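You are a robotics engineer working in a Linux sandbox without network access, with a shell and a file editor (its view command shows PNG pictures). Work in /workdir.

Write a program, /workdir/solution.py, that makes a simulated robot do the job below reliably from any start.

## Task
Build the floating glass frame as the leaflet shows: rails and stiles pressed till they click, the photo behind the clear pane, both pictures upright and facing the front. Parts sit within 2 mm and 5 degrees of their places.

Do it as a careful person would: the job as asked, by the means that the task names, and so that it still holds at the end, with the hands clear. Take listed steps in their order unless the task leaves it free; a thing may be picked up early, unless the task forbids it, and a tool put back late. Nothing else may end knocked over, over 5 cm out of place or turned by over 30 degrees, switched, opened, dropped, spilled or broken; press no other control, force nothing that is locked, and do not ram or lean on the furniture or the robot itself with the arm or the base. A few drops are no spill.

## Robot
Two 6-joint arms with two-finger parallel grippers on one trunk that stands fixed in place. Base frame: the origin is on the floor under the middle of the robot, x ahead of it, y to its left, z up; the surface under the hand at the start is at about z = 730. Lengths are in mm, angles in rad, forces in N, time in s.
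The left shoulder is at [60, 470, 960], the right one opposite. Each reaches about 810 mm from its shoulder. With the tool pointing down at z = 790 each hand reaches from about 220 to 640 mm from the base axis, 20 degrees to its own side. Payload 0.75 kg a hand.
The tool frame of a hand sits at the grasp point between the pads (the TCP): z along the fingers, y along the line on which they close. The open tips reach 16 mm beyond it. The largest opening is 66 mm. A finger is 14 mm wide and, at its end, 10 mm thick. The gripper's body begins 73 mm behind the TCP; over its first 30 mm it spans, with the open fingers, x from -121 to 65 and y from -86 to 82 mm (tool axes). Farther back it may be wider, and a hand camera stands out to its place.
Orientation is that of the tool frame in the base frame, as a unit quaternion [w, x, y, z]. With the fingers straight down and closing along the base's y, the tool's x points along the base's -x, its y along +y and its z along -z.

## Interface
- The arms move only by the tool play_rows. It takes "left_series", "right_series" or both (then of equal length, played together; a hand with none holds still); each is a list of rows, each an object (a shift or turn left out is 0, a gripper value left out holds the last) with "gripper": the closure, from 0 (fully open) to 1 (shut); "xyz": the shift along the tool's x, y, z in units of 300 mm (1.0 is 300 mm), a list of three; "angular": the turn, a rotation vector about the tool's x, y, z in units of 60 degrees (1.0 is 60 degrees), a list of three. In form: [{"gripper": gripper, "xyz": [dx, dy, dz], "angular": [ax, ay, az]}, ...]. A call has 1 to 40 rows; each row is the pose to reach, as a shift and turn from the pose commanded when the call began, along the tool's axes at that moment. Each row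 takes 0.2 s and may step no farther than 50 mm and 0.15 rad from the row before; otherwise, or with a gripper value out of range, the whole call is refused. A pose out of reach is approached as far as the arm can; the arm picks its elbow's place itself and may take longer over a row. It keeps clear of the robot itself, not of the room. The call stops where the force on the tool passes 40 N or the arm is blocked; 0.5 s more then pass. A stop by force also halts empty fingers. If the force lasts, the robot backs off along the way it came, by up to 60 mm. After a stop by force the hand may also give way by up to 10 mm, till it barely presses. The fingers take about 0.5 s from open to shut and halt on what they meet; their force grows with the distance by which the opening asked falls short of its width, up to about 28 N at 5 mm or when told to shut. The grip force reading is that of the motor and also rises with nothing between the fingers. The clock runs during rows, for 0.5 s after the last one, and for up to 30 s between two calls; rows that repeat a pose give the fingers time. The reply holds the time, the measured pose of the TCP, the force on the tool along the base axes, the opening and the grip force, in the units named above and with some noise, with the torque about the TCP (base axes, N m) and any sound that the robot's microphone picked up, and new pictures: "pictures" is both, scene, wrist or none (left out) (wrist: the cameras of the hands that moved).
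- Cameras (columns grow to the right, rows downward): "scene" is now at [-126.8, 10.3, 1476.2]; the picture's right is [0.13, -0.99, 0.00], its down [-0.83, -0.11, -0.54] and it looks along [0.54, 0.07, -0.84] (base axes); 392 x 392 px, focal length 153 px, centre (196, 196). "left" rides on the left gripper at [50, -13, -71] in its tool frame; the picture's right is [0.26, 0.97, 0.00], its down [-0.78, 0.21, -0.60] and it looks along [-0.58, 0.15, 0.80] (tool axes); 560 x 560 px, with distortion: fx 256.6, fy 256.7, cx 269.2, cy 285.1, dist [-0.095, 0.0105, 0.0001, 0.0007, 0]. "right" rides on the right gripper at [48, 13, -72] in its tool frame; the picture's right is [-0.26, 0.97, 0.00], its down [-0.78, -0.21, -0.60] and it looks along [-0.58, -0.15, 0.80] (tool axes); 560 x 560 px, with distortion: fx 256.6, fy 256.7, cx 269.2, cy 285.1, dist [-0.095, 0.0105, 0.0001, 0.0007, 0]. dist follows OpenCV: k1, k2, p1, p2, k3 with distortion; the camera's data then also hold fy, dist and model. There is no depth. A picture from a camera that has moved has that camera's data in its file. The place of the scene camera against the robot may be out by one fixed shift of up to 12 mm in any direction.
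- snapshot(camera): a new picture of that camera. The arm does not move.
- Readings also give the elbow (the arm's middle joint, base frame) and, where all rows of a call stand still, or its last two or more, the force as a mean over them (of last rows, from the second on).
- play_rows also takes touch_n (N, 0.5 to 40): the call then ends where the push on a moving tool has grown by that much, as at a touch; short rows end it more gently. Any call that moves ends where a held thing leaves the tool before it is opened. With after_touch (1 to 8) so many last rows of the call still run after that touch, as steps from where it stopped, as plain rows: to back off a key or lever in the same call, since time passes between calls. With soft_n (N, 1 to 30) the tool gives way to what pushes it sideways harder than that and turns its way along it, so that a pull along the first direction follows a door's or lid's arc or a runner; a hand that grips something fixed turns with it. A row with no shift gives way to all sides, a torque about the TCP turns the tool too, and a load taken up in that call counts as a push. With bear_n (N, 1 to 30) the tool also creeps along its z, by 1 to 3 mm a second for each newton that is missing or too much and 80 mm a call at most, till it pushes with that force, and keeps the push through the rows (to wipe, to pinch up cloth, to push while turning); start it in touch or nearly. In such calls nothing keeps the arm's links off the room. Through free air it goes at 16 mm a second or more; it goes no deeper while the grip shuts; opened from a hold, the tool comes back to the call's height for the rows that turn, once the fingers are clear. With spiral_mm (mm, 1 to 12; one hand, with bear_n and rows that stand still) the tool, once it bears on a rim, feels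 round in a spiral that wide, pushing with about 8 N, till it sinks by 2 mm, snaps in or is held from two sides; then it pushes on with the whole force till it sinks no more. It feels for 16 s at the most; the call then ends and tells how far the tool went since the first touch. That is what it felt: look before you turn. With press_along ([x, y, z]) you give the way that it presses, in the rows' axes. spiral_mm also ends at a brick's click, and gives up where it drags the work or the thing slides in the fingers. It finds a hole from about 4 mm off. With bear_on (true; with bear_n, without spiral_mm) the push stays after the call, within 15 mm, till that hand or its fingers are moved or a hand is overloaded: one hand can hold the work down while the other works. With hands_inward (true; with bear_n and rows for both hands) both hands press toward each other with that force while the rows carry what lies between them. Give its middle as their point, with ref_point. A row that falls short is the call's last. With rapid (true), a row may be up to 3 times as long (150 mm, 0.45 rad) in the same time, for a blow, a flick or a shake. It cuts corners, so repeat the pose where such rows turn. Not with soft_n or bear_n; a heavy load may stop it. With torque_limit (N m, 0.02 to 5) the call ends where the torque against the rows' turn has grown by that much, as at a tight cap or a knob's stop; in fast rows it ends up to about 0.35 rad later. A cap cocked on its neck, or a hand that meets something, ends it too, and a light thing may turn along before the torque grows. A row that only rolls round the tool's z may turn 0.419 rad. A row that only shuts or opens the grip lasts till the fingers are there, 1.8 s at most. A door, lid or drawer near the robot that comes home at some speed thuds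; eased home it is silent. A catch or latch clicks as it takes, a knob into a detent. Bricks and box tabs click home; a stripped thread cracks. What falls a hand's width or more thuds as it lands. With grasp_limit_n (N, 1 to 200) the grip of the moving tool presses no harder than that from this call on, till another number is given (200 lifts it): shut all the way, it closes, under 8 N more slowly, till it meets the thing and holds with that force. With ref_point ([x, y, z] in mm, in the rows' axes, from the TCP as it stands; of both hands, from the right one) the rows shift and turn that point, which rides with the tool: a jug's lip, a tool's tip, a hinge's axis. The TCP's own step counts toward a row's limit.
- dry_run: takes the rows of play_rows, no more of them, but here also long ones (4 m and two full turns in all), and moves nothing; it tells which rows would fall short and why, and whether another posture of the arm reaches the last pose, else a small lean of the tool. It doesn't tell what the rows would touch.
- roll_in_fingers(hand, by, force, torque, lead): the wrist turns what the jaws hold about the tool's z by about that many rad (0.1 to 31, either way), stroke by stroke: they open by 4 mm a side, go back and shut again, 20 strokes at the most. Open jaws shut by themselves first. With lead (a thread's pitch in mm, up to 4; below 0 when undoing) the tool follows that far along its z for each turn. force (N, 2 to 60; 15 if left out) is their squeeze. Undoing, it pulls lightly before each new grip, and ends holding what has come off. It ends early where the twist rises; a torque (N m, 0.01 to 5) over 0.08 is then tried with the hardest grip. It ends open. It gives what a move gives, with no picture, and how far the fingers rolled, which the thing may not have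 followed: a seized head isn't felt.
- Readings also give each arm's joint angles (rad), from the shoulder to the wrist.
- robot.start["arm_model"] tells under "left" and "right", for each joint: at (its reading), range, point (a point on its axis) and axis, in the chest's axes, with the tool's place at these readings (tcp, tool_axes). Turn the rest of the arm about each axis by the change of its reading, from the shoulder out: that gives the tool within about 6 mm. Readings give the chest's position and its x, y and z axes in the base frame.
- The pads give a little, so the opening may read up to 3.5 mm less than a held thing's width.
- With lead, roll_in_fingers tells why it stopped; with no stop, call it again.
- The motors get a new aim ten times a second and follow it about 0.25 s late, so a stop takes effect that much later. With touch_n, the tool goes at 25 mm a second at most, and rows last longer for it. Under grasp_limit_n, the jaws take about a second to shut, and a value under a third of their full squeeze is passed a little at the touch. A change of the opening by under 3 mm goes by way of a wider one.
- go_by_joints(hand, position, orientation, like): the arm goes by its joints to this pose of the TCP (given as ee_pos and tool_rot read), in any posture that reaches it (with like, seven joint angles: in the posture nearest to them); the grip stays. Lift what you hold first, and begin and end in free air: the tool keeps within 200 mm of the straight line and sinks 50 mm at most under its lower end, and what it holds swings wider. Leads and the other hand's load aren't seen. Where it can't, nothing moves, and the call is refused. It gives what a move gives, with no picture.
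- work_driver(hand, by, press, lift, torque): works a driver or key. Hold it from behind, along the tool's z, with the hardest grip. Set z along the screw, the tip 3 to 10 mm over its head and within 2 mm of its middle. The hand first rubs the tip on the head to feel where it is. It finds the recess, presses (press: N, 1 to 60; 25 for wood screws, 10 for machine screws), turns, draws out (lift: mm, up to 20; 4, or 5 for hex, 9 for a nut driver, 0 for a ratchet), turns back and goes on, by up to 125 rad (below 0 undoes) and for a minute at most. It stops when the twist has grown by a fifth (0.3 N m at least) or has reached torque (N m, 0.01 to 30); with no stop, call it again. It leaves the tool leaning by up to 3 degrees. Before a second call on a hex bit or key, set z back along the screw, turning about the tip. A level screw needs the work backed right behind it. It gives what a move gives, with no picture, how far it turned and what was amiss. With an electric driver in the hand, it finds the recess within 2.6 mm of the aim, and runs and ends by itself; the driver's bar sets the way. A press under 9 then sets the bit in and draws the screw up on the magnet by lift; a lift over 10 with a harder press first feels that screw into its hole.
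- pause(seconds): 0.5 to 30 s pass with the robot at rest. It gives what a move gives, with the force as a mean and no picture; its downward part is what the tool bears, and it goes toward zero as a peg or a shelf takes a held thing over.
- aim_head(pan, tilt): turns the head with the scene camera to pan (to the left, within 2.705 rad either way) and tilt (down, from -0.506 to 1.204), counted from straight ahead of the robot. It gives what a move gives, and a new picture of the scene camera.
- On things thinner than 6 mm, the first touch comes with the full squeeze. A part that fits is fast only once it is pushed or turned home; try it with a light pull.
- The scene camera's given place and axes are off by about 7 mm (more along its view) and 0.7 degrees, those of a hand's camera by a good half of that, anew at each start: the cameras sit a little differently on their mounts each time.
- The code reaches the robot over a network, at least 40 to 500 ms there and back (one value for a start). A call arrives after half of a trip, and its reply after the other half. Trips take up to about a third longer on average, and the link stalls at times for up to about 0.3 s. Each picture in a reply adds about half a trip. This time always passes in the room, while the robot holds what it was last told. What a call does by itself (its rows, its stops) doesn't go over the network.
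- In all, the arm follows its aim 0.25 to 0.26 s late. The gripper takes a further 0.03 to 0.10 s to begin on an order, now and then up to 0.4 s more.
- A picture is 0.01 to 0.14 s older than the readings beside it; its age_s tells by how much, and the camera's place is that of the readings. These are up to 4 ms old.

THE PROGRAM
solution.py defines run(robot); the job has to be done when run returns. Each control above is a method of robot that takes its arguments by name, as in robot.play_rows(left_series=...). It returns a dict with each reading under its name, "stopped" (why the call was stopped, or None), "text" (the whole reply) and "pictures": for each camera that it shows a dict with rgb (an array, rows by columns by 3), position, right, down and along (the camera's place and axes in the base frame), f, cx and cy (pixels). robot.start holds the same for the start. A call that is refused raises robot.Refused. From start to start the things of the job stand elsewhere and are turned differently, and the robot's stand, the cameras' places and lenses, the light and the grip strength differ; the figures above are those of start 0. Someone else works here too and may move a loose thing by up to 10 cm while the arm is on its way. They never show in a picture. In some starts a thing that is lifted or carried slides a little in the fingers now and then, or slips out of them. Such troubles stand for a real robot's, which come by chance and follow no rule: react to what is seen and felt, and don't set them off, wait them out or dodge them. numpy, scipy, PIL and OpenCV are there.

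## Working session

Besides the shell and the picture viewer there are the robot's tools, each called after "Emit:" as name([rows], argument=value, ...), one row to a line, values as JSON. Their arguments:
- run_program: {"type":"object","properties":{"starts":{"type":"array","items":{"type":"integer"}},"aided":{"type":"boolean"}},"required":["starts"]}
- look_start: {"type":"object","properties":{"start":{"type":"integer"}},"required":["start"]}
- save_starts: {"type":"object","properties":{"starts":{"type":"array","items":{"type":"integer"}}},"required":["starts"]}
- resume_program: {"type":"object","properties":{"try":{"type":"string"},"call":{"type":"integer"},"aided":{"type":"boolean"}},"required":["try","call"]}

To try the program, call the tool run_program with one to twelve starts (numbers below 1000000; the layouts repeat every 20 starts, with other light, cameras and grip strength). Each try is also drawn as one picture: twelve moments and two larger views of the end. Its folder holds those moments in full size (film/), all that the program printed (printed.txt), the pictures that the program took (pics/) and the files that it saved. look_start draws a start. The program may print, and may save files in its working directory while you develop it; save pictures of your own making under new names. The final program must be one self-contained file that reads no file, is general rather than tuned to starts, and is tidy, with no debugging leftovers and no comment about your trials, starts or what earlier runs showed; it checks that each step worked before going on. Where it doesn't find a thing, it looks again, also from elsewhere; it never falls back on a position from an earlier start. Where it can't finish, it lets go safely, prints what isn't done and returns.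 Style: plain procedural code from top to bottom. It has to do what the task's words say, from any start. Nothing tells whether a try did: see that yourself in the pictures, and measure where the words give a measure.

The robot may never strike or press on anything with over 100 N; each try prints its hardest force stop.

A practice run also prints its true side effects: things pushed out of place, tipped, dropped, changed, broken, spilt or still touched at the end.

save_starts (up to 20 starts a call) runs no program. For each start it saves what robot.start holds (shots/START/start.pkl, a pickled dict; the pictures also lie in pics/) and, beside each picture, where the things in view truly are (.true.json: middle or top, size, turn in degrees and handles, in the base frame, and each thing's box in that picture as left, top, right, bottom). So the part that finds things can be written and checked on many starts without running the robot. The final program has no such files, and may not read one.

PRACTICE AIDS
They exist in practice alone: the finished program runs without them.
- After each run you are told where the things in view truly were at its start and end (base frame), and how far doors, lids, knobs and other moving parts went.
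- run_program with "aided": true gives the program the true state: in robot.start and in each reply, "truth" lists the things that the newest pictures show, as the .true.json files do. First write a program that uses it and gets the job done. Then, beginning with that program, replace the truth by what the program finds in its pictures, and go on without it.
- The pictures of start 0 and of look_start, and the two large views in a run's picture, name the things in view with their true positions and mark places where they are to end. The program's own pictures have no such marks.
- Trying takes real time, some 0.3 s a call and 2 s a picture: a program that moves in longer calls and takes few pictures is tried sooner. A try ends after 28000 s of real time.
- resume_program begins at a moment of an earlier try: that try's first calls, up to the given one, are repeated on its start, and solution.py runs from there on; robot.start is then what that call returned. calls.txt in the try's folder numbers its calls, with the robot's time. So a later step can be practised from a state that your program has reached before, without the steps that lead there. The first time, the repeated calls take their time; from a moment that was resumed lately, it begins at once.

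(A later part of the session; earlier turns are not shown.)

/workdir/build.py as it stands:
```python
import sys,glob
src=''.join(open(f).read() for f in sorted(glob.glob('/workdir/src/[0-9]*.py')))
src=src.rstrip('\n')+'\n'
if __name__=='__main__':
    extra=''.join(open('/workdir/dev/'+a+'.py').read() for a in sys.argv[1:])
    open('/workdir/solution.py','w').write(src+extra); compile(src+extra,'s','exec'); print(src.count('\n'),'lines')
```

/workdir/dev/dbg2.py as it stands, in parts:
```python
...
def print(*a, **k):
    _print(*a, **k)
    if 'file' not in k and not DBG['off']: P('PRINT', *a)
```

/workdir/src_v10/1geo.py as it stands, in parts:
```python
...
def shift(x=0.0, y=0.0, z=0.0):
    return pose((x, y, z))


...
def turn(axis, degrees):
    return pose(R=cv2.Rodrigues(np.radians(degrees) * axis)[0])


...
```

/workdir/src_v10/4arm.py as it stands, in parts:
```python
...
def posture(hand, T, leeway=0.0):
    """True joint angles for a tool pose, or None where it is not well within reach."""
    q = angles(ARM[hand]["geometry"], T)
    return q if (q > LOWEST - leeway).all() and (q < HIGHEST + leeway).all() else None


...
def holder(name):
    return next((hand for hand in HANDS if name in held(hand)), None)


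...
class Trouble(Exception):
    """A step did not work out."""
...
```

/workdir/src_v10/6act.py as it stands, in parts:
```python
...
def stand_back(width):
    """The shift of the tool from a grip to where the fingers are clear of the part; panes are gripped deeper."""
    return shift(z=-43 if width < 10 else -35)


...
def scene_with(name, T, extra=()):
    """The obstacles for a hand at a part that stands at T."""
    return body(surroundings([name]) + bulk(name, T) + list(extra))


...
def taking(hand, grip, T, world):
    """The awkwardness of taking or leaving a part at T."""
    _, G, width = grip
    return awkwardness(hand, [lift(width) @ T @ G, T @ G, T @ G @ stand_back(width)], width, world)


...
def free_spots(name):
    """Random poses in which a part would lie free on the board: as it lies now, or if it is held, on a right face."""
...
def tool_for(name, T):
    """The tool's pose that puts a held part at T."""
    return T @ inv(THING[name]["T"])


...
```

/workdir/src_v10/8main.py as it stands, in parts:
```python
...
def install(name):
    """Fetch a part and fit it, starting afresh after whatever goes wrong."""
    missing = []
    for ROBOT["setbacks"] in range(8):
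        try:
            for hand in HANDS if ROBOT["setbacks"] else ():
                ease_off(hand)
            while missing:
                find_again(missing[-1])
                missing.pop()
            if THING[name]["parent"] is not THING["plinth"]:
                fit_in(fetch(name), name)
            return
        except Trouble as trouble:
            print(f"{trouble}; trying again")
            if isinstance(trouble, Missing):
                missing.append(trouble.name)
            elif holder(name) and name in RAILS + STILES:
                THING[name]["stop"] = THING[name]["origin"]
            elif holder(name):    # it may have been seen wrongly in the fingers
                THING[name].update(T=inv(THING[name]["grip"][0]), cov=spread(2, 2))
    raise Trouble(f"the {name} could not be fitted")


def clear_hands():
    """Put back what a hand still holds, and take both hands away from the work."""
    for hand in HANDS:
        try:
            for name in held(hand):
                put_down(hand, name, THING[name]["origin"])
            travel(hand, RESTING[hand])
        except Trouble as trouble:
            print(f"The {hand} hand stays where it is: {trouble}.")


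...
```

```bash
cd /workdir && sed -n 95,337p src/6act.py
```

```text
def seat_scene(name):
    """The obstacles for a hand that fits a part."""
    return body(surroundings(PANES if name in PANES else [name]))


@functools.lru_cache(maxsize=None)
def hand_bodies(opening):
    solids = hand_solids(opening)
    return body(solids[:6]), body(solids[6:])


def awkwardness(hand, poses, width, world, strict=True):
    """What speaks against taking a hand with open fingers through some tool poses; inf if it cannot be."""
    postures = []
    for T in poses:
        postures.append(posture(hand, T, 0 if strict else .1))
        if postures[-1] is None:
            return np.inf
    fingers, palm = hand_bodies(round(width + SPARE))
    room = min(min(4 * clearance(hand, q, fingers, world), clearance(hand, q, palm, world)) for q in postures[1:])
    margins = np.minimum(postures - LOWEST, HIGHEST - postures).min(0)
    strain = np.maximum([.15, .15, .35, .15, .25, .15] - margins, 0).max()
    return np.inf if room < (5 if strict else -3) else max(20 - room, 0) / 8 + 7 * strain


def taking(hand, grip, T, world):
    """The awkwardness of taking or leaving a part at T."""
    _, G, width = grip
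    return awkwardness(hand, [lift(width) @ T @ G, T @ G, T @ G @ stand_back(width)], width, world)


def goals(name):
    """The poses on the plinth in which a part is in its place."""
    return [PLACES[name], PLACES[name] @ turn(Z, 180)][:1 if name in ("photo pane", "backdrop") else 2]


def fitting(hand, name, grip, goal, world, strict=True):
    """The awkwardness of bringing a part to a goal with a grip."""
    _, G, width = grip
    entering, leaving = over(hand, name, goal, ENTRY[name], 1, 1), over(hand, name, goal, release(name, G))
    upright = over(hand, name, goal, ENTRY[name] - 6)
    poses = [waiting(name) @ entering @ G, entering @ G, upright @ G, leaving @ G, leaving @ G @ stand_back(width)]
    return awkwardness(hand, poses, width, world, strict)


def plan(name):
    """The hand and the grip to take a part with, and where to bring it for another grip if that is needed.

    After setbacks, chance has a say, so that another grip gets its turn."""
    giver, T = holder(name), where(THING[name])
    ways = [(hand, grip) for hand in HANDS for grip in grips(name)]
    here, there = scene_with(name, T, arm_solids(giver, ARM[giver]["q"]) if giver else ()), seat_scene(name)
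    own = np.array([grip[0] for _, grip in ways]) + RNG.uniform(0, .7 * ROBOT["setbacks"], len(ways))
    to_take = np.array([np.inf if hand == giver else taking(hand, grip, T, here) for hand, grip in ways])
    to_fit = own + [min(fitting(hand, name, grip, goal, there) for goal in goals(name)) for hand, grip in ways]
    best = int(np.argmin(to_take + to_fit))
    direct = np.inf if giver and name not in STANDS else to_take[best] + to_fit[best]    # once rolled, it is laid down
    options = [(direct, *ways[best], None)]
    if direct > to_fit.min() + 3 and not (giver and name in STANDS):
        first, second = ([(costs[k], *ways[k]) for k in np.argsort(costs) if costs[k] < np.inf]
                         for costs in (to_take + .5 * own, to_fit))
        spots = meeting_spots(name) if name in STANDS else free_spots(name)
        options += [detour(name, stop, first if giver else first[:12], second[:20])
                    for stop in itertools.islice(spots, 240 if giver else 120)]
        if name not in STANDS and not giver and min(option[0] for option in options) == np.inf:
            options += ways_to_roll(name, first, ways)
    cost, hand, grip, stop = min(options, key=lambda option: option[0])
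    if cost == np.inf:
        raise Trouble(f"no grip on the {name} leads to its place")
    return hand, grip, stop


def aloft(stop):
    return stop[2, 3] > BOARD_TOP + 50


def detour(name, stop, first, second):
    """The best of the first ways to bring a part to a stop, at which one of the second ways takes it over."""
    world = scene_with(name, stop)
    leaving, hand, grip = min(((cost + taking(hand, grip, stop, world), hand, grip) for cost, hand, grip in first),
                              key=lambda way: way[0], default=(np.inf, None, None))
    if leaving == np.inf:
        return np.inf, hand, grip, stop
    if aloft(stop):
        world = scene_with(name, stop, arm_solids(hand, posture(hand, stop @ grip[1])))
    retaking = min((cost + taking(taker, new_grip, stop, world) for cost, taker, new_grip in second
                    if taker != hand or not aloft(stop)), default=np.inf)
    return 2 + .3 * leaving + retaking, hand, grip, stop


def ways_to_roll(name, first, ways):
    """Ways to pass a part that has fallen on a wrong face to the other hand, which can lay it on a right one."""
    if name in STILES:
        giving = [(cost, hand, grip) for cost, hand, grip in first if (grip[1] @ PAD)[2, 3] > 90]
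        laying = [(0, hand, (cost, G, width)) for hand, (cost, G, width) in ways
                  if (G @ PAD)[2, 3] < 40 and abs(G[0, 2]) > .99]
    else:
        giving = first
        laying = [(0, hand, (cost, G, width)) for hand, (cost, G, width) in ways
                  if 20 < abs((G @ PAD)[1, 3]) < 30 and -.9 < G[2, 2] < -.7]
    return [detour(name, stop, [way], laying) for stop, way in zip(meeting_spots(name), itertools.cycle(giving))]


def free_spots(name):
    """Random poses in which a part would lie free on the board: as it lies now, or if it is held, on a right face."""
    board = where(THING["board"])
    others = body([s for other in THING if other not in (name, "board") for s in bulk(other)] + bulk("board")[1:])[0]
    for _ in range(3000):
        lie = STILE_LIES[0] @ turn(Z, RNG.choice([0, 180])) if name in STILES else np.eye(4)
        T = lie if holder(name) else where(THING[name])
        corners = bulk(name, T)[0]
        spot = board @ shift(RNG.uniform(-150, 50), RNG.uniform(-330, 330)) @ turn(Z, RNG.uniform(-180, 180))
        stop = spot @ shift(*-corners[:, :2].mean(0), -corners[:, 2].min()) @ T
        points = body(bulk(name, stop))[1]
        if (np.abs(apply(inv(board), points)[:, :2]) < [172, 390]).all() and distance(points, others) > 20:
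            yield stop


def meeting_spots(name):
    """Random poses in free air in which a part may pass from one hand to the other; a pane stays upright."""
    others = body(surroundings([name]))[0]
    for _ in range(1000):
        turned = turn(Z, RNG.uniform(-15, 15)) if name in STANDS else pose(R=Rotation.random(1, RNG)[0].as_matrix())
        stop = shift(*RNG.uniform([300, -100, 800], [520, 100, 1000])) @ turned
        if distance(body(bulk(name, stop))[1], others) > 50:
            yield stop


# ---------------------------------------------------------------- taking and leaving parts


def tool_for(name, T):
    """The tool's pose that puts a held part at T."""
    return T @ inv(THING[name]["T"])


def reachable(hand, T):
    q = posture(hand, T, .1)
    if q is None:
        raise Trouble(f"the {hand} arm does not reach")
    return q


def take_hold(hand, name, G, width):
    """Close the fingers on a part, with the tool at G in the part's frame."""
    thing, eyes = THING[name], HANDS if holder(name) else [hand]
    set_grip(hand, width + SPARE)
    postures = [reachable(hand, where(thing) @ T) for T in (G @ stand_back(width), G)]
    make_way(hand, postures)
    travel(hand, postures[0])
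    loosen(name, 2, .5)
    if not shows(interpret(snapshots(eyes), [name])[name], .45 if name in STANDS else .6, .33):
        raise Missing(name, "is not where it was")
    if name in STILES and thing["parent"] is None and right_way_round(ARM[hand]["view"], thing) < -.12:
        thing["T"] = thing["T"] @ END_FOR_END
        raise Trouble(f"the {name} lies the other way round")
    settle(hand, where(thing) @ G @ stand_back(width) @ shift(z=10), (4, 2, 4), 2)
    glide(hand, where(thing) @ G, 7)
    if shows(interpret(snapshots(eyes), [name])[name], .3, .25) or name in STANDS:    # a pane hardly shows edge on
        settle(hand, where(thing) @ G, (2, 1.2, 1.5))
        set_grip(hand, 0)
    if abs(ARM[hand]["opening"] + .8 - width) > min(3, width / 2):
        draw_back(hand, width + SPARE)
        raise Missing(name, "is not between the fingers")
    ARM[hand]["width"] = ARM[hand]["opening"]
    thing.update(T=inv(tool(hand)) @ where(thing), parent=ARM[hand]["tool"], cov=spread(1.5, 2), grip=(G, width))


def pick(name, hand, grip, stop):
    """Take a part from where it lies or stands, or from the other hand, and lift it clear."""
    (_, G, width), thing, giver = grip, THING[name], holder(name)
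    take_hold(hand, name, G, width)
    thing["stop"] = stop
    if giver:
        thing["origin"] = thing["origin"] if stop is None else stop
        draw_back(giver, ARM[giver]["width"] + SPARE)
    else:
        thing["origin"] = where(thing)
        glide(hand, lift(width) @ tool(hand), 7)
    if giver or name not in STANDS:    # the hand's own camera sees a pane edge on
        look_at_held(HANDS if giver else [hand], name)


def look_at_held(hands, name, thorough=False):
    """Find a held part in new pictures, even if it has slid or swung in the fingers. Returns the counts of the fit."""
    thing, views = THING[name], snapshots(hands)
    slides = [inv(tool(holder(name))) @ shift(z=-mm) @ where(thing) for mm in (0, 9, 18, 27)]
    counts = interpret(views, [name])
    found, expected = counts[name][:2]
    lost = not shows(counts[name]) or found < (.5 if name in PANES else .62) * expected
    if lost or thorough:
        before = save([thing])
        swings = [PAD @ turn(Y, degrees) @ inv(PAD) @ slides[0] for degrees in range(-54, 55, 9) if degrees and lost]
        doubt = spread((5, 1, 5), (1.5, 4, 1.5), thing["T"])
        thing.update(T=likeliest(views, name, slides + swings, doubt), cov=spread(2, 2))
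        again = interpret(views, [name])
        if shows(again[name]) and again[name][0] > max(1.05 * found, .62 * again[name][1]):
            return again
        restore(before)
    return counts


def draw_back(hand, opening):
    """Open the fingers and draw them back from a part, till they could shut or open wide without touching it."""
    set_grip(hand, opening)
    start, world = tool(hand), obstacles(hand)
    for back in range(35, 120, 20):
        if back > 35 and posture(hand, start @ shift(z=-back), .1) is None:
            return
        glide(hand, start @ shift(z=-back), 8)
        if min(clearance(hand, ARM[hand]["q"], hand_bodies(width)[0], world) for width in (0, 33, 66)) > 6:
            return


def put_down(hand, name, stop):
    """Set a part down on the board or into its stand."""
    postures = [reachable(hand, tool_for(name, shift(z=height) @ stop)) for height in (35, 0)]
    make_way(hand, postures)
    travel(hand, postures[0])
    if name not in STANDS:
        look_at_held([hand], name)
    clear = 23 if name in STANDS else 4
    glide(hand, tool_for(name, shift(z=clear + 3) @ stop), 8)
    settle(hand, tool_for(name, shift(z=clear) @ stop), (2, .6, 2) if name in STANDS else 2.5)
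    glide(hand, tool_for(name, shift(z=-1) @ stop), 2, touching=True)
    lying = node(stop, on_table(4, 2, stop), form=SHAPES[name])
    THING[name] = in_stand(name, THING["board"]) if name in STANDS else lying
    draw_back(hand, ARM[hand]["opening"] + SPARE)
    look([hand], [name])


def fetch(name):
    """Get a part into a hand, in a grip that suits its place. Returns the hand."""
    for _ in range(6):
        hand = holder(name)
        if hand and THING[name]["stop"] is None:
            return hand
        if hand and aloft(THING[name]["stop"]):
            travel(hand, reachable(hand, tool_for(name, THING[name]["stop"])))
        elif hand:
            put_down(hand, name, THING[name]["stop"])
        pick(name, *plan(name))
    raise Trouble(f"the {name} does not get into a suitable grip")
```

```bash
cd /workdir && python - <<'E'
def sub(f,a,b):
    s=open(f).read(); assert s.count(a)==1,(f,a,s.count(a)); open(f,'w').write(s.replace(a,b))
sub('src/6act.py','''def taking(hand, grip, T, world):''','''def taking(hand, grip, T, world, strict=True):''')
sub('src/6act.py','''T @ G @ stand_back(width)], width, world)''','''T @ G @ stand_back(width)], width, world, strict)''')
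sub('src/6act.py','''def put_down(hand, name, stop):''','''def spot_to_leave(name):
    """Where to set a held part down: where it came from or, if that is out of the hand's reach, on a free spot."""
    hand, origin = holder(name), THING[name]["origin"]
    if name in STANDS or all(posture(hand, tool_for(name, shift(z=z) @ origin), .1) is not None for z in (35, 0)):
        return origin
    grip = (0, inv(THING[name]["T"]), ARM[hand]["width"])
    spots = [origin, *itertools.islice(free_spots(name), 240)]
    return min(spots, key=lambda spot: taking(hand, grip, spot, scene_with(name, spot), False))


def put_down(hand, name, stop):''')
sub('src/8main.py','''THING[name]["stop"] = THING[name]["origin"]''','''THING[name]["stop"] = spot_to_leave(name)''')
sub('src/8main.py','''put_down(hand, name, THING[name]["origin"])''','''put_down(hand, name, spot_to_leave(name))''')
E
nproc; ls dev | head -80 | tr '\n' ' '; echo; cat dev/fake.py; sed -n 84,94p src/6act.py
```

```text
2
a1.py a2.py a3.py a4.py a5.py a6.py a7.py b1.py b2.py c1.py c10.py c11.py c12.py c2.py c3.py c4.py c5.py c6.py c7.py c8.py c9.py d1.py d2.py d3.py dbg.py dbg2.py dims.py e1.py e2.py e3.py e4.py e5.py e6.py e7.py e8.py ed.py fake.py fing.py g1.py g2.py g3.py g4.py g5.py g6.py g7.py geo.py kin.py lib0.py models.py mounts.pkl off.py plot.py shapes.py sheet.py show.py st1.py st2.py t1.py t10.py t11.py t12.py t13.py t14.py t15.py t2.py t3.py t4.py t5.py t6.py t7.py t8.py t9.py vis.py zoom.py 
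# the whole program on an ideal robot without pictures: fake.py LAYOUT[:x,y] ...
exec(open('dev/c4.py').read())
import io
class Fake:
    class Refused(Exception): pass
    def __init__(s): s.cmd={h:frames(nominal(h),ARM[h]['command'])[-1] for h in HANDS}; s.op={h:66 for h in HANDS}; s.t=0
    def pause(s,seconds): return {'t':s.t,'text':'','stopped':None,'left_contact_force':0,'left_opening':0,'left_ee_pos':frames(nominal('left'),ARM['left']['read'])[-1][:3,3],'left_tool_rot':np.roll(Rotation.from_matrix(frames(nominal('left'),ARM['left']['read'])[-1][:3,:3]).as_quat(),1),'left_opening':s.op['left']}
    def play_rows(s,**a):
        (k,rows),=a.items(); h=k[:-7]; assert 1<=len(rows)<=40; last=np.eye(4); s.t+=.2*len(rows)+1.2; text=''
        for r in rows:
            if 'gripper' in r: s.op[h]=DBG['w'] if r['gripper']==1 else 66*(1-r['gripper']); continue
            T=from_twist(np.r_[np.array(r['xyz'])*300,np.array(r['angular'])*np.pi/3]); mm,dg=apart(last,T); last=T
            assert mm<=50 and dg<=8.59,(mm,dg)
        s.cmd[h]=s.cmd[h]@last; T=DBG.pop('to',None)
        T=frames(nominal(h),ARM[h]['read'])[-1] if T is None else T
        x,y,z,w=Rotation.from_matrix(T[:3,:3]).as_quat()
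        return {'t':s.t,'text':DBG.pop('text',''),'stopped':None,h+'_ee_pos':T[:3,3],h+'_tool_rot':[w,x,y,z],h+'_opening':s.op[h],h+'_contact_force':[0,0,0]}
_p2,_b2,_pk2,_s2=play,bear,pick,send
def send(h,c):
    if 'goal' in DBG: DBG['to']=DBG.pop('goal')
    r=_s2(h,c); return r
def play(h,ps,touching=False):
    c=frames(nominal(h),ps[-1])[-1]; DBG['goal']=c; _p2(h,ps); take_reading(h,c)
def bear(h,steps,*a):
    DBG['goal']=steps[-1][0]
    if steps[-1][1][2]<-9.5: DBG['text']='heard: snap'
    _b2(h,steps,*a)
def pick(name,h,g,stop): DBG['w']=g[2]-.5; _pk2(name,h,g,stop)
def snapshots(h): return []
def likeliest(v,n,starts,cov): return starts[len(starts)//2 if len(starts)==5 else 0]
def keyof(r): return ''
def interpret(v,wanted=()): return {n:np.full(5,100) for n in THING}
def get_bearings(r): ROBOT.update(robot=r,clicks=0,setbacks=0)
def P(*a):
    if a[0] in ('PLAN','DONE') or 0: _print('  ',*[x for x in (a if a[0]!='PLAN' else a[:6]+a[6:8]+a[10:])])
if '-q' in sys.argv:
    def P(*a):
        if a[0]=='PLAN': _print('  %s %s %s %s%s'%(a[1][:6],a[2][0],a[3][5:],a[5].round().astype(int)[1:],'' if a[11] is None else ' ->'),end='')
    def print(*a):
        if 'its place.' not in a[0]: _print(*a)
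for a in sys.argv[1:]:
    if a[0]=='-': continue
    s,_,p=a.partition(':'); setup(int(s),eval(p) if p else None); _print('\nlayout',a,where(THING['plinth'])[:2,3])
    for h in HANDS:
        ARM[h]["command"] = ARM[h]["read"] + lead(h, ARM[h]["read"], np.zeros(6)); calibrate_camera(h,DBG['st']['pictures'][h])
    DBG['t']=0; run(Fake()); _print(' t',round(DBG['t']))

def release(name, G):
    """How far above its place a part in the grip G must be let go: no finger fits between the two panes."""
    return PANE_HEIGHT - (G @ PAD)[2, 3] + 18 if name == "clear pane" else 0


def scene_with(name, T, extra=()):
    """The obstacles for a hand at a part that stands at T."""
    return body(surroundings([name]) + bulk(name, T) + list(extra))
```

```bash
cd /workdir && python - <<'E'
s=open('dev/fake.py').read()
hook='''
import os
PART,SW=os.environ['PART'],float(os.environ['SW'])
_co,_stl=carry_over,spot_to_leave
def carry_over(hand,name):
    _co(hand,name)
    if name==PART and not DBG.get('once'):
        DBG['once']=1
        THING[name]['T']=PAD@turn(Y,SW)@inv(PAD)@THING[name]['T']; THING[name]['origin']=shift(600)@THING[name]['origin']
        raise Trouble('FORCED bad grip')
def spot_to_leave(name):
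    import time; t=time.time(); T=_stl(name); _print('  SPOT',name,T[:3,3].round(),'origin' if T is THING[name]['origin'] else 'free',round(time.time()-t,1),'s'); return T
_in=install
def install(name):
    _in(name)
    if name==PART: _print('  OK',name); sys.exit()
'''
i=s.index("for a in sys.argv[1:]:")
open('dev/fake2.py','w').write(s[:i]+hook+s[i:])
E
python build.py && awk 'length>120' solution.py | wc -l
export OMP_NUM_THREADS=1 OPENBLAS_NUM_THREADS=1
(PART="first stile" SW=0 timeout 70 python -u dev/fake2.py -q 1 > /tmp/a.txt 2>&1; PART="bottom rail" SW=10 timeout 40 python -u dev/fake2.py -q 1 >> /tmp/a.txt 2>&1) &
(PART="first stile" SW=15 timeout 55 python -u dev/fake2.py -q 1 > /tmp/b.txt 2>&1; PART="first stile" SW=-15 timeout 55 python -u dev/fake2.py -q 1 >> /tmp/b.txt 2>&1) & wait; tail -20 /tmp/a.txt /tmp/b.txt 2>/dev/null || (cat /tmp/a.txt; cat /tmp/b.txt)
```

```text
1966 lines
0

layout 1 [525.   0.]
  bottom l 4.5 [-42  17] ->  bottom r 0.8 [ 0 17]  first  r 0.8 [ 0 24] ->  first  l 0.5 [ 0 24]FORCED bad grip; trying again
  SPOT first stile [405. -46. 753.] free 0.7 s
  first  l 0.5 [ 0 24]  OK first stile

layout 1 [525.   0.]
  bottom l 4.5 [-42  17] ->  bottom r 0.8 [ 0 17]FORCED bad grip; trying again
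  SPOT bottom rail [370. -83. 739.] free 0.6 s
  bottom l 0.8 [ 0 17]  OK bottom rail

layout 1 [525.   0.]
  bottom l 4.5 [-42  17] ->  bottom r 0.8 [ 0 17]  first  r 0.8 [ 0 24] ->  first  l 0.5 [ 0 24]FORCED bad grip; trying again
  SPOT first stile [339. 170. 753.] free 0.7 s
  first  l 0.7 [ 0 34]  OK first stile

layout 1 [525.   0.]
  bottom l 4.5 [-42  17] ->  bottom r 0.8 [ 0 17]  first  r 0.8 [ 0 24] ->  first  l 0.5 [ 0 24]FORCED bad grip; trying again
  SPOT first stile [381. 241. 753.] free 0.7 s
  first  l 1.3 [ 0 24] ->  first  l 0.7 [ 0 34]  OK first stile
```

```bash
cd /workdir && python build.py && python -m py_compile solution.py && mkdir -p src_v11 && cp src/*.py src_v11/ && cp solution.py src_v11/solution_final.txt && diff src_v10/solution_final.txt solution.py
```

```text
1966 lines
1347c1347
< def taking(hand, grip, T, world):
---
> def taking(hand, grip, T, world, strict=True):
1350c1350
<     return awkwardness(hand, [lift(width) @ T @ G, T @ G, T @ G @ stand_back(width)], width, world)
---
>     return awkwardness(hand, [lift(width) @ T @ G, T @ G, T @ G @ stand_back(width)], width, world, strict)
1535a1536,1545
> def spot_to_leave(name):
>     """Where to set a held part down: where it came from or, if that is out of the hand's reach, on a free spot."""
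>     hand, origin = holder(name), THING[name]["origin"]
>     if name in STANDS or all(posture(hand, tool_for(name, shift(z=z) @ origin), .1) is not None for z in (35, 0)):
>         return origin
>     grip = (0, inv(THING[name]["T"]), ARM[hand]["width"])
>     spots = [origin, *itertools.islice(free_spots(name), 240)]
>     return min(spots, key=lambda spot: taking(hand, grip, spot, scene_with(name, spot), False))
> 
> 
1930c1940
<                 THING[name]["stop"] = THING[name]["origin"]
---
>                 THING[name]["stop"] = spot_to_leave(name)
1941c1951
<                 put_down(hand, name, THING[name]["origin"])
---
>                 put_down(hand, name, spot_to_leave(name))
```

Emit:
run_program(starts=[281,282,283,284,286,288], aided=false)

```text
start 281: the program ran to its end; ended at 703 s after 409 calls; force stops 0; side effects: none; picture: runs/048_start281/film.png
truly, at the start (base frame, mm): sunset photo pane middle [493.0, 240.0, 816.0], turned -90.0 degrees; clear cover pane middle [568.0, 300.0, 816.0], turned -90.0 degrees; backdrop picture middle [588.0, -255.0, 850.0], turned -90.0 degrees; mortised bottom rail middle [434.0, 259.0, 751.0], turned 66.0 degrees; grooved stile middle [418.0, -182.0, 753.0], turned -88.0 degrees; grooved stile middle [410.0, -236.0, 753.0], turned -93.0 degrees; nailed top rail middle [415.0, -320.0, 747.0], turned -2.0 degrees; floating frame parts board middle [475.0, 0.0, 745.0], turned -90.0 degrees; weighted plinth middle [525.0, 0.0, 749.0], turned -90.0 degrees; round foot middle [570.0, -495.0, 739.0], turned -90.0 degrees; tapered stem middle [660.0, -495.0, 741.0], turned -90.0 degrees
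truly, at the end (base frame, mm): sunset photo pane middle [497.0, -2.0, 844.0], turned -91.0 degrees; clear cover pane middle [494.0, -2.0, 844.0], turned -91.0 degrees; backdrop picture middle [557.0, -3.0, 852.0], turned -91.0 degrees; mortised bottom rail middle [495.0, -2.0, 764.0], turned -91.0 degrees; grooved stile middle [495.0, -59.0, 844.0], turned 90.0 degrees; grooved stile middle [496.0, 55.0, 844.0], turned 89.0 degrees; nailed top rail middle [495.0, -2.0, 922.0], turned 89.0 degrees; round foot middle [570.0, -495.0, 739.0], turned -90.0 degrees
The bottom rail is in its place.
The first stile is in its place.
The second stile is in its place.
The photo pane is in its place.
The clear pane is in its place.
the top rail has slipped out of the fingers; trying again
the top rail is not where it was; trying again
the top rail has slipped out of the fingers; trying again
The top rail is in its place.
The backdrop is in its place.

start 282: the program ran to its end; ended at 672 s after 390 calls; force stops 0; side effects: none; picture: runs/048_start282/film.png
truly, at the start (base frame, mm): sunset photo pane middle [443.0, 290.0, 816.0], turned -90.0 degrees; clear cover pane middle [518.0, 350.0, 816.0], turned -90.0 degrees; backdrop picture middle [538.0, -205.0, 850.0], turned -90.0 degrees; mortised bottom rail middle [402.0, 293.0, 751.0], turned 96.0 degrees; grooved stile middle [368.0, -132.0, 753.0], turned -88.0 degrees; grooved stile middle [360.0, -186.0, 753.0], turned -93.0 degrees; nailed top rail middle [365.0, -270.0, 747.0], turned -2.0 degrees; floating frame parts board middle [425.0, 50.0, 745.0], turned -90.0 degrees; weighted plinth middle [475.0, 50.0, 749.0], turned -90.0 degrees
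truly, at the end (base frame, mm): sunset photo pane middle [444.0, 52.0, 844.0], turned -90.0 degrees; clear cover pane middle [441.0, 52.0, 844.0], turned 90.0 degrees; backdrop picture middle [505.0, 52.0, 852.0], turned -90.0 degrees; mortised bottom rail middle [443.0, 52.0, 764.0], turned 90.0 degrees; grooved stile middle [443.0, 109.0, 844.0], turned 88.0 degrees; grooved stile middle [443.0, -5.0, 844.0], turned 90.0 degrees; nailed top rail middle [443.0, 52.0, 922.0], turned 90.0 degrees; round foot middle [520.0, -445.0, 739.0], turned -90.0 degrees; finial collar middle [520.0, -525.0, 735.0], turned -90.0 degrees; ball bead middle [520.0, -615.0, 744.0], turned -90.0 degrees
The bottom rail is in its place.
The first stile is in its place.
The second stile is in its place.
The photo pane is in its place.
The clear pane is in its place.
the top rail has slipped out of the fingers; trying again
The top rail is in its place.
The backdrop is in its place.

start 283: the program ran to its end; ended at 549 s after 358 calls; force stops 0; side effects: none; picture: runs/048_start283/film.png
truly, at the start (base frame, mm): sunset photo pane middle [443.0, 290.0, 816.0], turned -90.0 degrees; clear cover pane middle [518.0, 350.0, 816.0], turned -90.0 degrees; backdrop picture middle [538.0, -205.0, 850.0], turned -90.0 degrees; mortised bottom rail middle [335.0, 301.0, 751.0], turned 73.0 degrees; grooved stile middle [368.0, -132.0, 753.0], turned -88.0 degrees; grooved stile middle [360.0, -186.0, 753.0], turned -93.0 degrees; nailed top rail middle [346.0, -259.0, 747.0], turned -177.0 degrees; floating frame parts board middle [425.0, 50.0, 745.0], turned -90.0 degrees; weighted plinth middle [475.0, 50.0, 749.0], turned -90.0 degrees; round foot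 middle [520.0, -445.0, 739.0], turned -90.0 degrees
truly, at the end (base frame, mm): sunset photo pane middle [447.0, 51.0, 844.0], turned -91.0 degrees; clear cover pane middle [444.0, 51.0, 844.0], turned 89.0 degrees; backdrop picture middle [507.0, 49.0, 852.0], turned -91.0 degrees; mortised bottom rail middle [445.0, 50.0, 764.0], turned -91.0 degrees; grooved stile middle [444.0, -7.0, 844.0], turned 91.0 degrees; grooved stile middle [446.0, 107.0, 844.0], turned 89.0 degrees; nailed top rail middle [445.0, 50.0, 922.0], turned -91.0 degrees; round foot middle [520.0, -445.0, 739.0], turned -90.0 degrees; finial collar middle [520.0, -525.0, 735.0], turned -90.0 degrees; ball bead middle [520.0, -615.0, 744.0], turned -90.0 degrees
The bottom rail is in its place.
The first stile is in its place.
The second stile is in its place.
The photo pane is in its place.
The clear pane is in its place.
The top rail is in its place.
The backdrop is in its place.

start 284: the program ran to its end; ended at 689 s after 374 calls; force stops 0; side effects: none; picture: runs/048_start284/film.png
truly, at the start (base frame, mm): sunset photo pane middle [543.0, 290.0, 816.0], turned -90.0 degrees; clear cover pane middle [618.0, 350.0, 816.0], turned -90.0 degrees; backdrop picture middle [638.0, -205.0, 850.0], turned -90.0 degrees; mortised bottom rail middle [478.0, 288.0, 751.0], turned 103.0 degrees; grooved stile middle [468.0, -132.0, 753.0], turned -88.0 degrees; grooved stile middle [460.0, -186.0, 753.0], turned -93.0 degrees; nailed top rail middle [465.0, -270.0, 747.0], turned -2.0 degrees; floating frame parts board middle [525.0, 50.0, 745.0], turned -90.0 degrees
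truly, at the end (base frame, mm): sunset photo pane middle [547.0, 52.0, 844.0], turned -91.0 degrees; clear cover pane middle [543.0, 53.0, 844.0], turned -91.0 degrees; backdrop picture middle [607.0, 52.0, 852.0], turned -91.0 degrees; mortised bottom rail middle [545.0, 53.0, 764.0], turned 89.0 degrees; grooved stile middle [546.0, 110.0, 844.0], turned 89.0 degrees; grooved stile middle [544.0, -4.0, 844.0], turned 89.0 degrees; nailed top rail middle [545.0, 53.0, 922.0], turned 89.0 degrees
The bottom rail is in its place.
The first stile is in its place.
The second stile is in its place.
The photo pane is in its place.
The clear pane is in its place.
The top rail is in its place.
The backdrop is in its place.

start 286: the program ran to its end; ended at 910 s after 442 calls; force stops 0; side effects: none; picture: runs/048_start286/film.png
truly, at the start (base frame, mm): sunset photo pane middle [493.0, 340.0, 816.0], turned -90.0 degrees; clear cover pane middle [568.0, 400.0, 816.0], turned -90.0 degrees; backdrop picture middle [588.0, -155.0, 850.0], turned -90.0 degrees; mortised bottom rail middle [407.0, 342.0, 751.0], turned 154.0 degrees; grooved stile middle [418.0, -82.0, 753.0], turned -88.0 degrees; grooved stile middle [410.0, -136.0, 753.0], turned -93.0 degrees; nailed top rail middle [415.0, -220.0, 747.0], turned -2.0 degrees; floating frame parts board middle [475.0, 100.0, 745.0], turned -90.0 degrees; weighted plinth middle [525.0, 100.0, 749.0], turned -90.0 degrees; round foot middle [570.0, -395.0, 739.0], turned -90.0 degrees
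truly, at the end (base frame, mm): sunset photo pane middle [496.0, 101.0, 844.0], turned -90.0 degrees; clear cover pane middle [493.0, 101.0, 844.0], turned 90.0 degrees; backdrop picture middle [557.0, 102.0, 852.0], turned -90.0 degrees; mortised bottom rail middle [495.0, 101.0, 764.0], turned 90.0 degrees; grooved stile middle [495.0, 44.0, 844.0], turned 91.0 degrees; grooved stile middle [495.0, 158.0, 844.0], turned 90.0 degrees; nailed top rail middle [495.0, 101.0, 922.0], turned -90.0 degrees; round foot middle [570.0, -395.0, 739.0], turned -90.0 degrees; finial collar middle [570.0, -475.0, 735.0], turned -90.0 degrees
The bottom rail is in its place.
the first stile is not where it was; trying again
The first stile is in its place.
The second stile is in its place.
The photo pane is in its place.
The clear pane is in its place.
The top rail is in its place.
The backdrop is in its place.

start 288: the program ran to its end; ended at 878 s after 445 calls; force stops 0; side effects: none; picture: runs/048_start288/film.png
truly, at the start (base frame, mm): sunset photo pane middle [443.0, 390.0, 816.0], turned -90.0 degrees; clear cover pane middle [518.0, 450.0, 816.0], turned -90.0 degrees; backdrop picture middle [538.0, -105.0, 850.0], turned -90.0 degrees; mortised bottom rail middle [317.0, 408.0, 751.0], turned 146.0 degrees; grooved stile middle [368.0, -32.0, 753.0], turned -88.0 degrees; grooved stile middle [360.0, -86.0, 753.0], turned -93.0 degrees; nailed top rail middle [365.0, -170.0, 747.0], turned -2.0 degrees; floating frame parts board middle [425.0, 150.0, 745.0], turned -90.0 degrees; weighted plinth middle [475.0, 150.0, 749.0], turned -90.0 degrees; round foot middle [520.0, -345.0, 739.0], turned -90.0 degrees
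truly, at the end (base frame, mm): sunset photo pane middle [445.0, 153.0, 844.0], turned -92.0 degrees; clear cover pane middle [442.0, 153.0, 844.0], turned -92.0 degrees; backdrop picture middle [506.0, 151.0, 852.0], turned -92.0 degrees; mortised bottom rail middle [444.0, 153.0, 764.0], turned 88.0 degrees; grooved stile middle [442.0, 96.0, 844.0], turned 87.0 degrees; grooved stile middle [446.0, 210.0, 844.0], turned 88.0 degrees; nailed top rail middle [444.0, 153.0, 922.0], turned 88.0 degrees; finial collar middle [520.0, -425.0, 735.0], turned -90.0 degrees; ball bead middle [520.0, -515.0, 744.0], turned -90.0 degrees; round foot middle [520.0, -345.0, 739.0], turned -90.0 degrees; spacer ring middle [520.0, -595.0, 734.0], turned -90.0 degrees; candle cup middle [610.0, -425.0, 747.0], turned -90.0 degrees
The bottom rail is in its place.
the first stile has slipped out of the fingers; trying again
The first stile is in its place.
the second stile has slipped out of the fingers; trying again
The second stile is in its place.
The photo pane is in its place.
the clear pane has slipped out of the fingers; trying again
The clear pane is in its place.
The top rail is in its place.
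The backdrop is in its place.
```

```bash
cd /workdir && cat > /tmp/chk3.py <<'E'
import numpy as np
D={
274:[(443,-54,844,-87),(439,-55,844,-87),(503,-51,852,-87),(441,-54,764,93),(438,3,844,93),(444,-111,844,95),(441,-54,922,-87)],
281:[(497,-2,844,-91),(494,-2,844,-91),(557,-3,852,-91),(495,-2,764,-91),(495,-59,844,90),(496,55,844,89),(495,-2,922,89)],
282:[(444,52,844,-90),(441,52,844,90),(505,52,852,-90),(443,52,764,90),(443,109,844,88),(443,-5,844,90),(443,52,922,90)],
283:[(447,51,844,-91),(444,51,844,89),(507,49,852,-91),(445,50,764,-91),(444,-7,844,91),(446,107,844,89),(445,50,922,-91)],
284:[(547,52,844,-91),(543,53,844,-91),(607,52,852,-91),(545,53,764,89),(546,110,844,89),(544,-4,844,89),(545,53,922,89)],
286:[(496,101,844,-90),(493,101,844,90),(557,102,852,-90),(495,101,764,90),(495,44,844,91),(495,158,844,90),(495,101,922,-90)],
288:[(445,153,844,-92),(442,153,844,-92),(506,151,852,-92),(444,153,764,88),(442,96,844,87),(446,210,844,88),(444,153,922,88)]}
for s,v in D.items():
    v=np.array(v,float); a=np.radians((v[3,3]+180)%180-90)
    R=np.array([[np.cos(a),np.sin(a)],[-np.sin(a),np.cos(a)]])
    rel=(v[:,:2]-v[3,:2])@R.T
    want=np.array([(1.5,0),(-1.5,0),(62,0),(0,0),(0,57*np.sign(rel[4,1])),(0,57*np.sign(rel[5,1])),(0,0)])
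    e=np.linalg.norm(np.c_[rel-want,v[:,2]-[844,844,852,764,844,844,922]],axis=1)
    t=np.abs((v[:,3]-v[3,3]+90)%180-90)
    print(s,np.round(e,1),'turn',t.max(),'photo behind',rel[0,0]>rel[1,0])
E
python /tmp/chk3.py; cmp solution.py runs/048_start288/solution.py && echo "solution.py is the file that ran"
```

```text
274 [0.5 1.  0.3 0.  0.1 0.1 0. ] turn 2.0 photo behind True
281 [0.5 0.5 0.1 0.  1.  0.  0. ] turn 1.0 photo behind True
282 [0.5 0.5 0.  0.  0.  0.  0. ] turn 2.0 photo behind True
283 [1.1 1.1 0.1 0.  0.  0.  0. ] turn 2.0 photo behind True
284 [1.1 0.5 0.1 0.  0.  0.  0. ] turn 0.0 photo behind True
286 [0.5 0.5 1.  0.  0.  0.  0. ] turn 1.0 photo behind True
288 [0.5 0.5 0.2 0.  0.  0.  0. ] turn 1.0 photo behind True
solution.py is the file that ran
```

View /workdir/runs/048_start288/film.png

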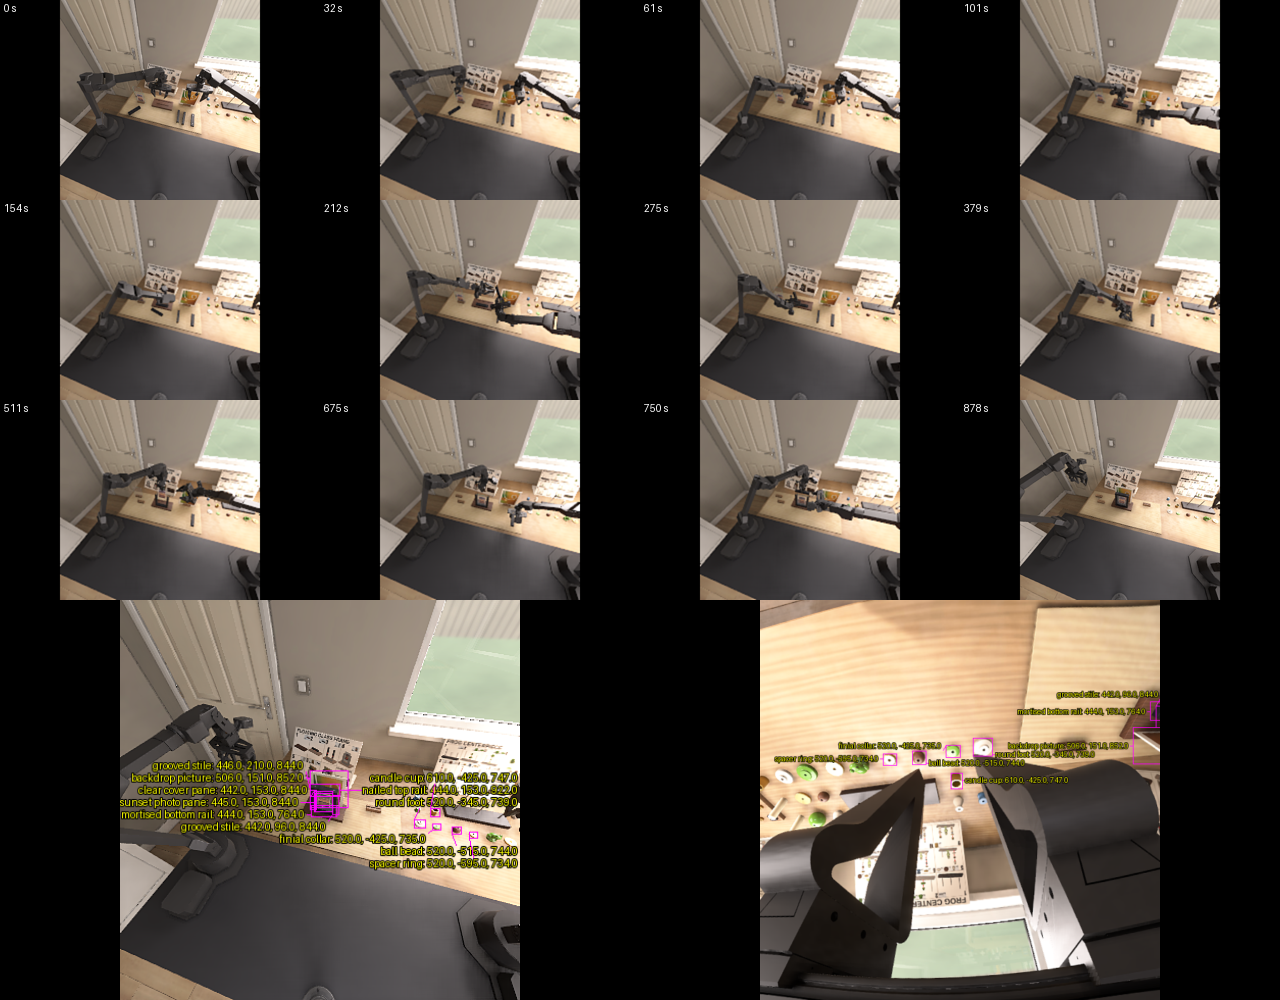

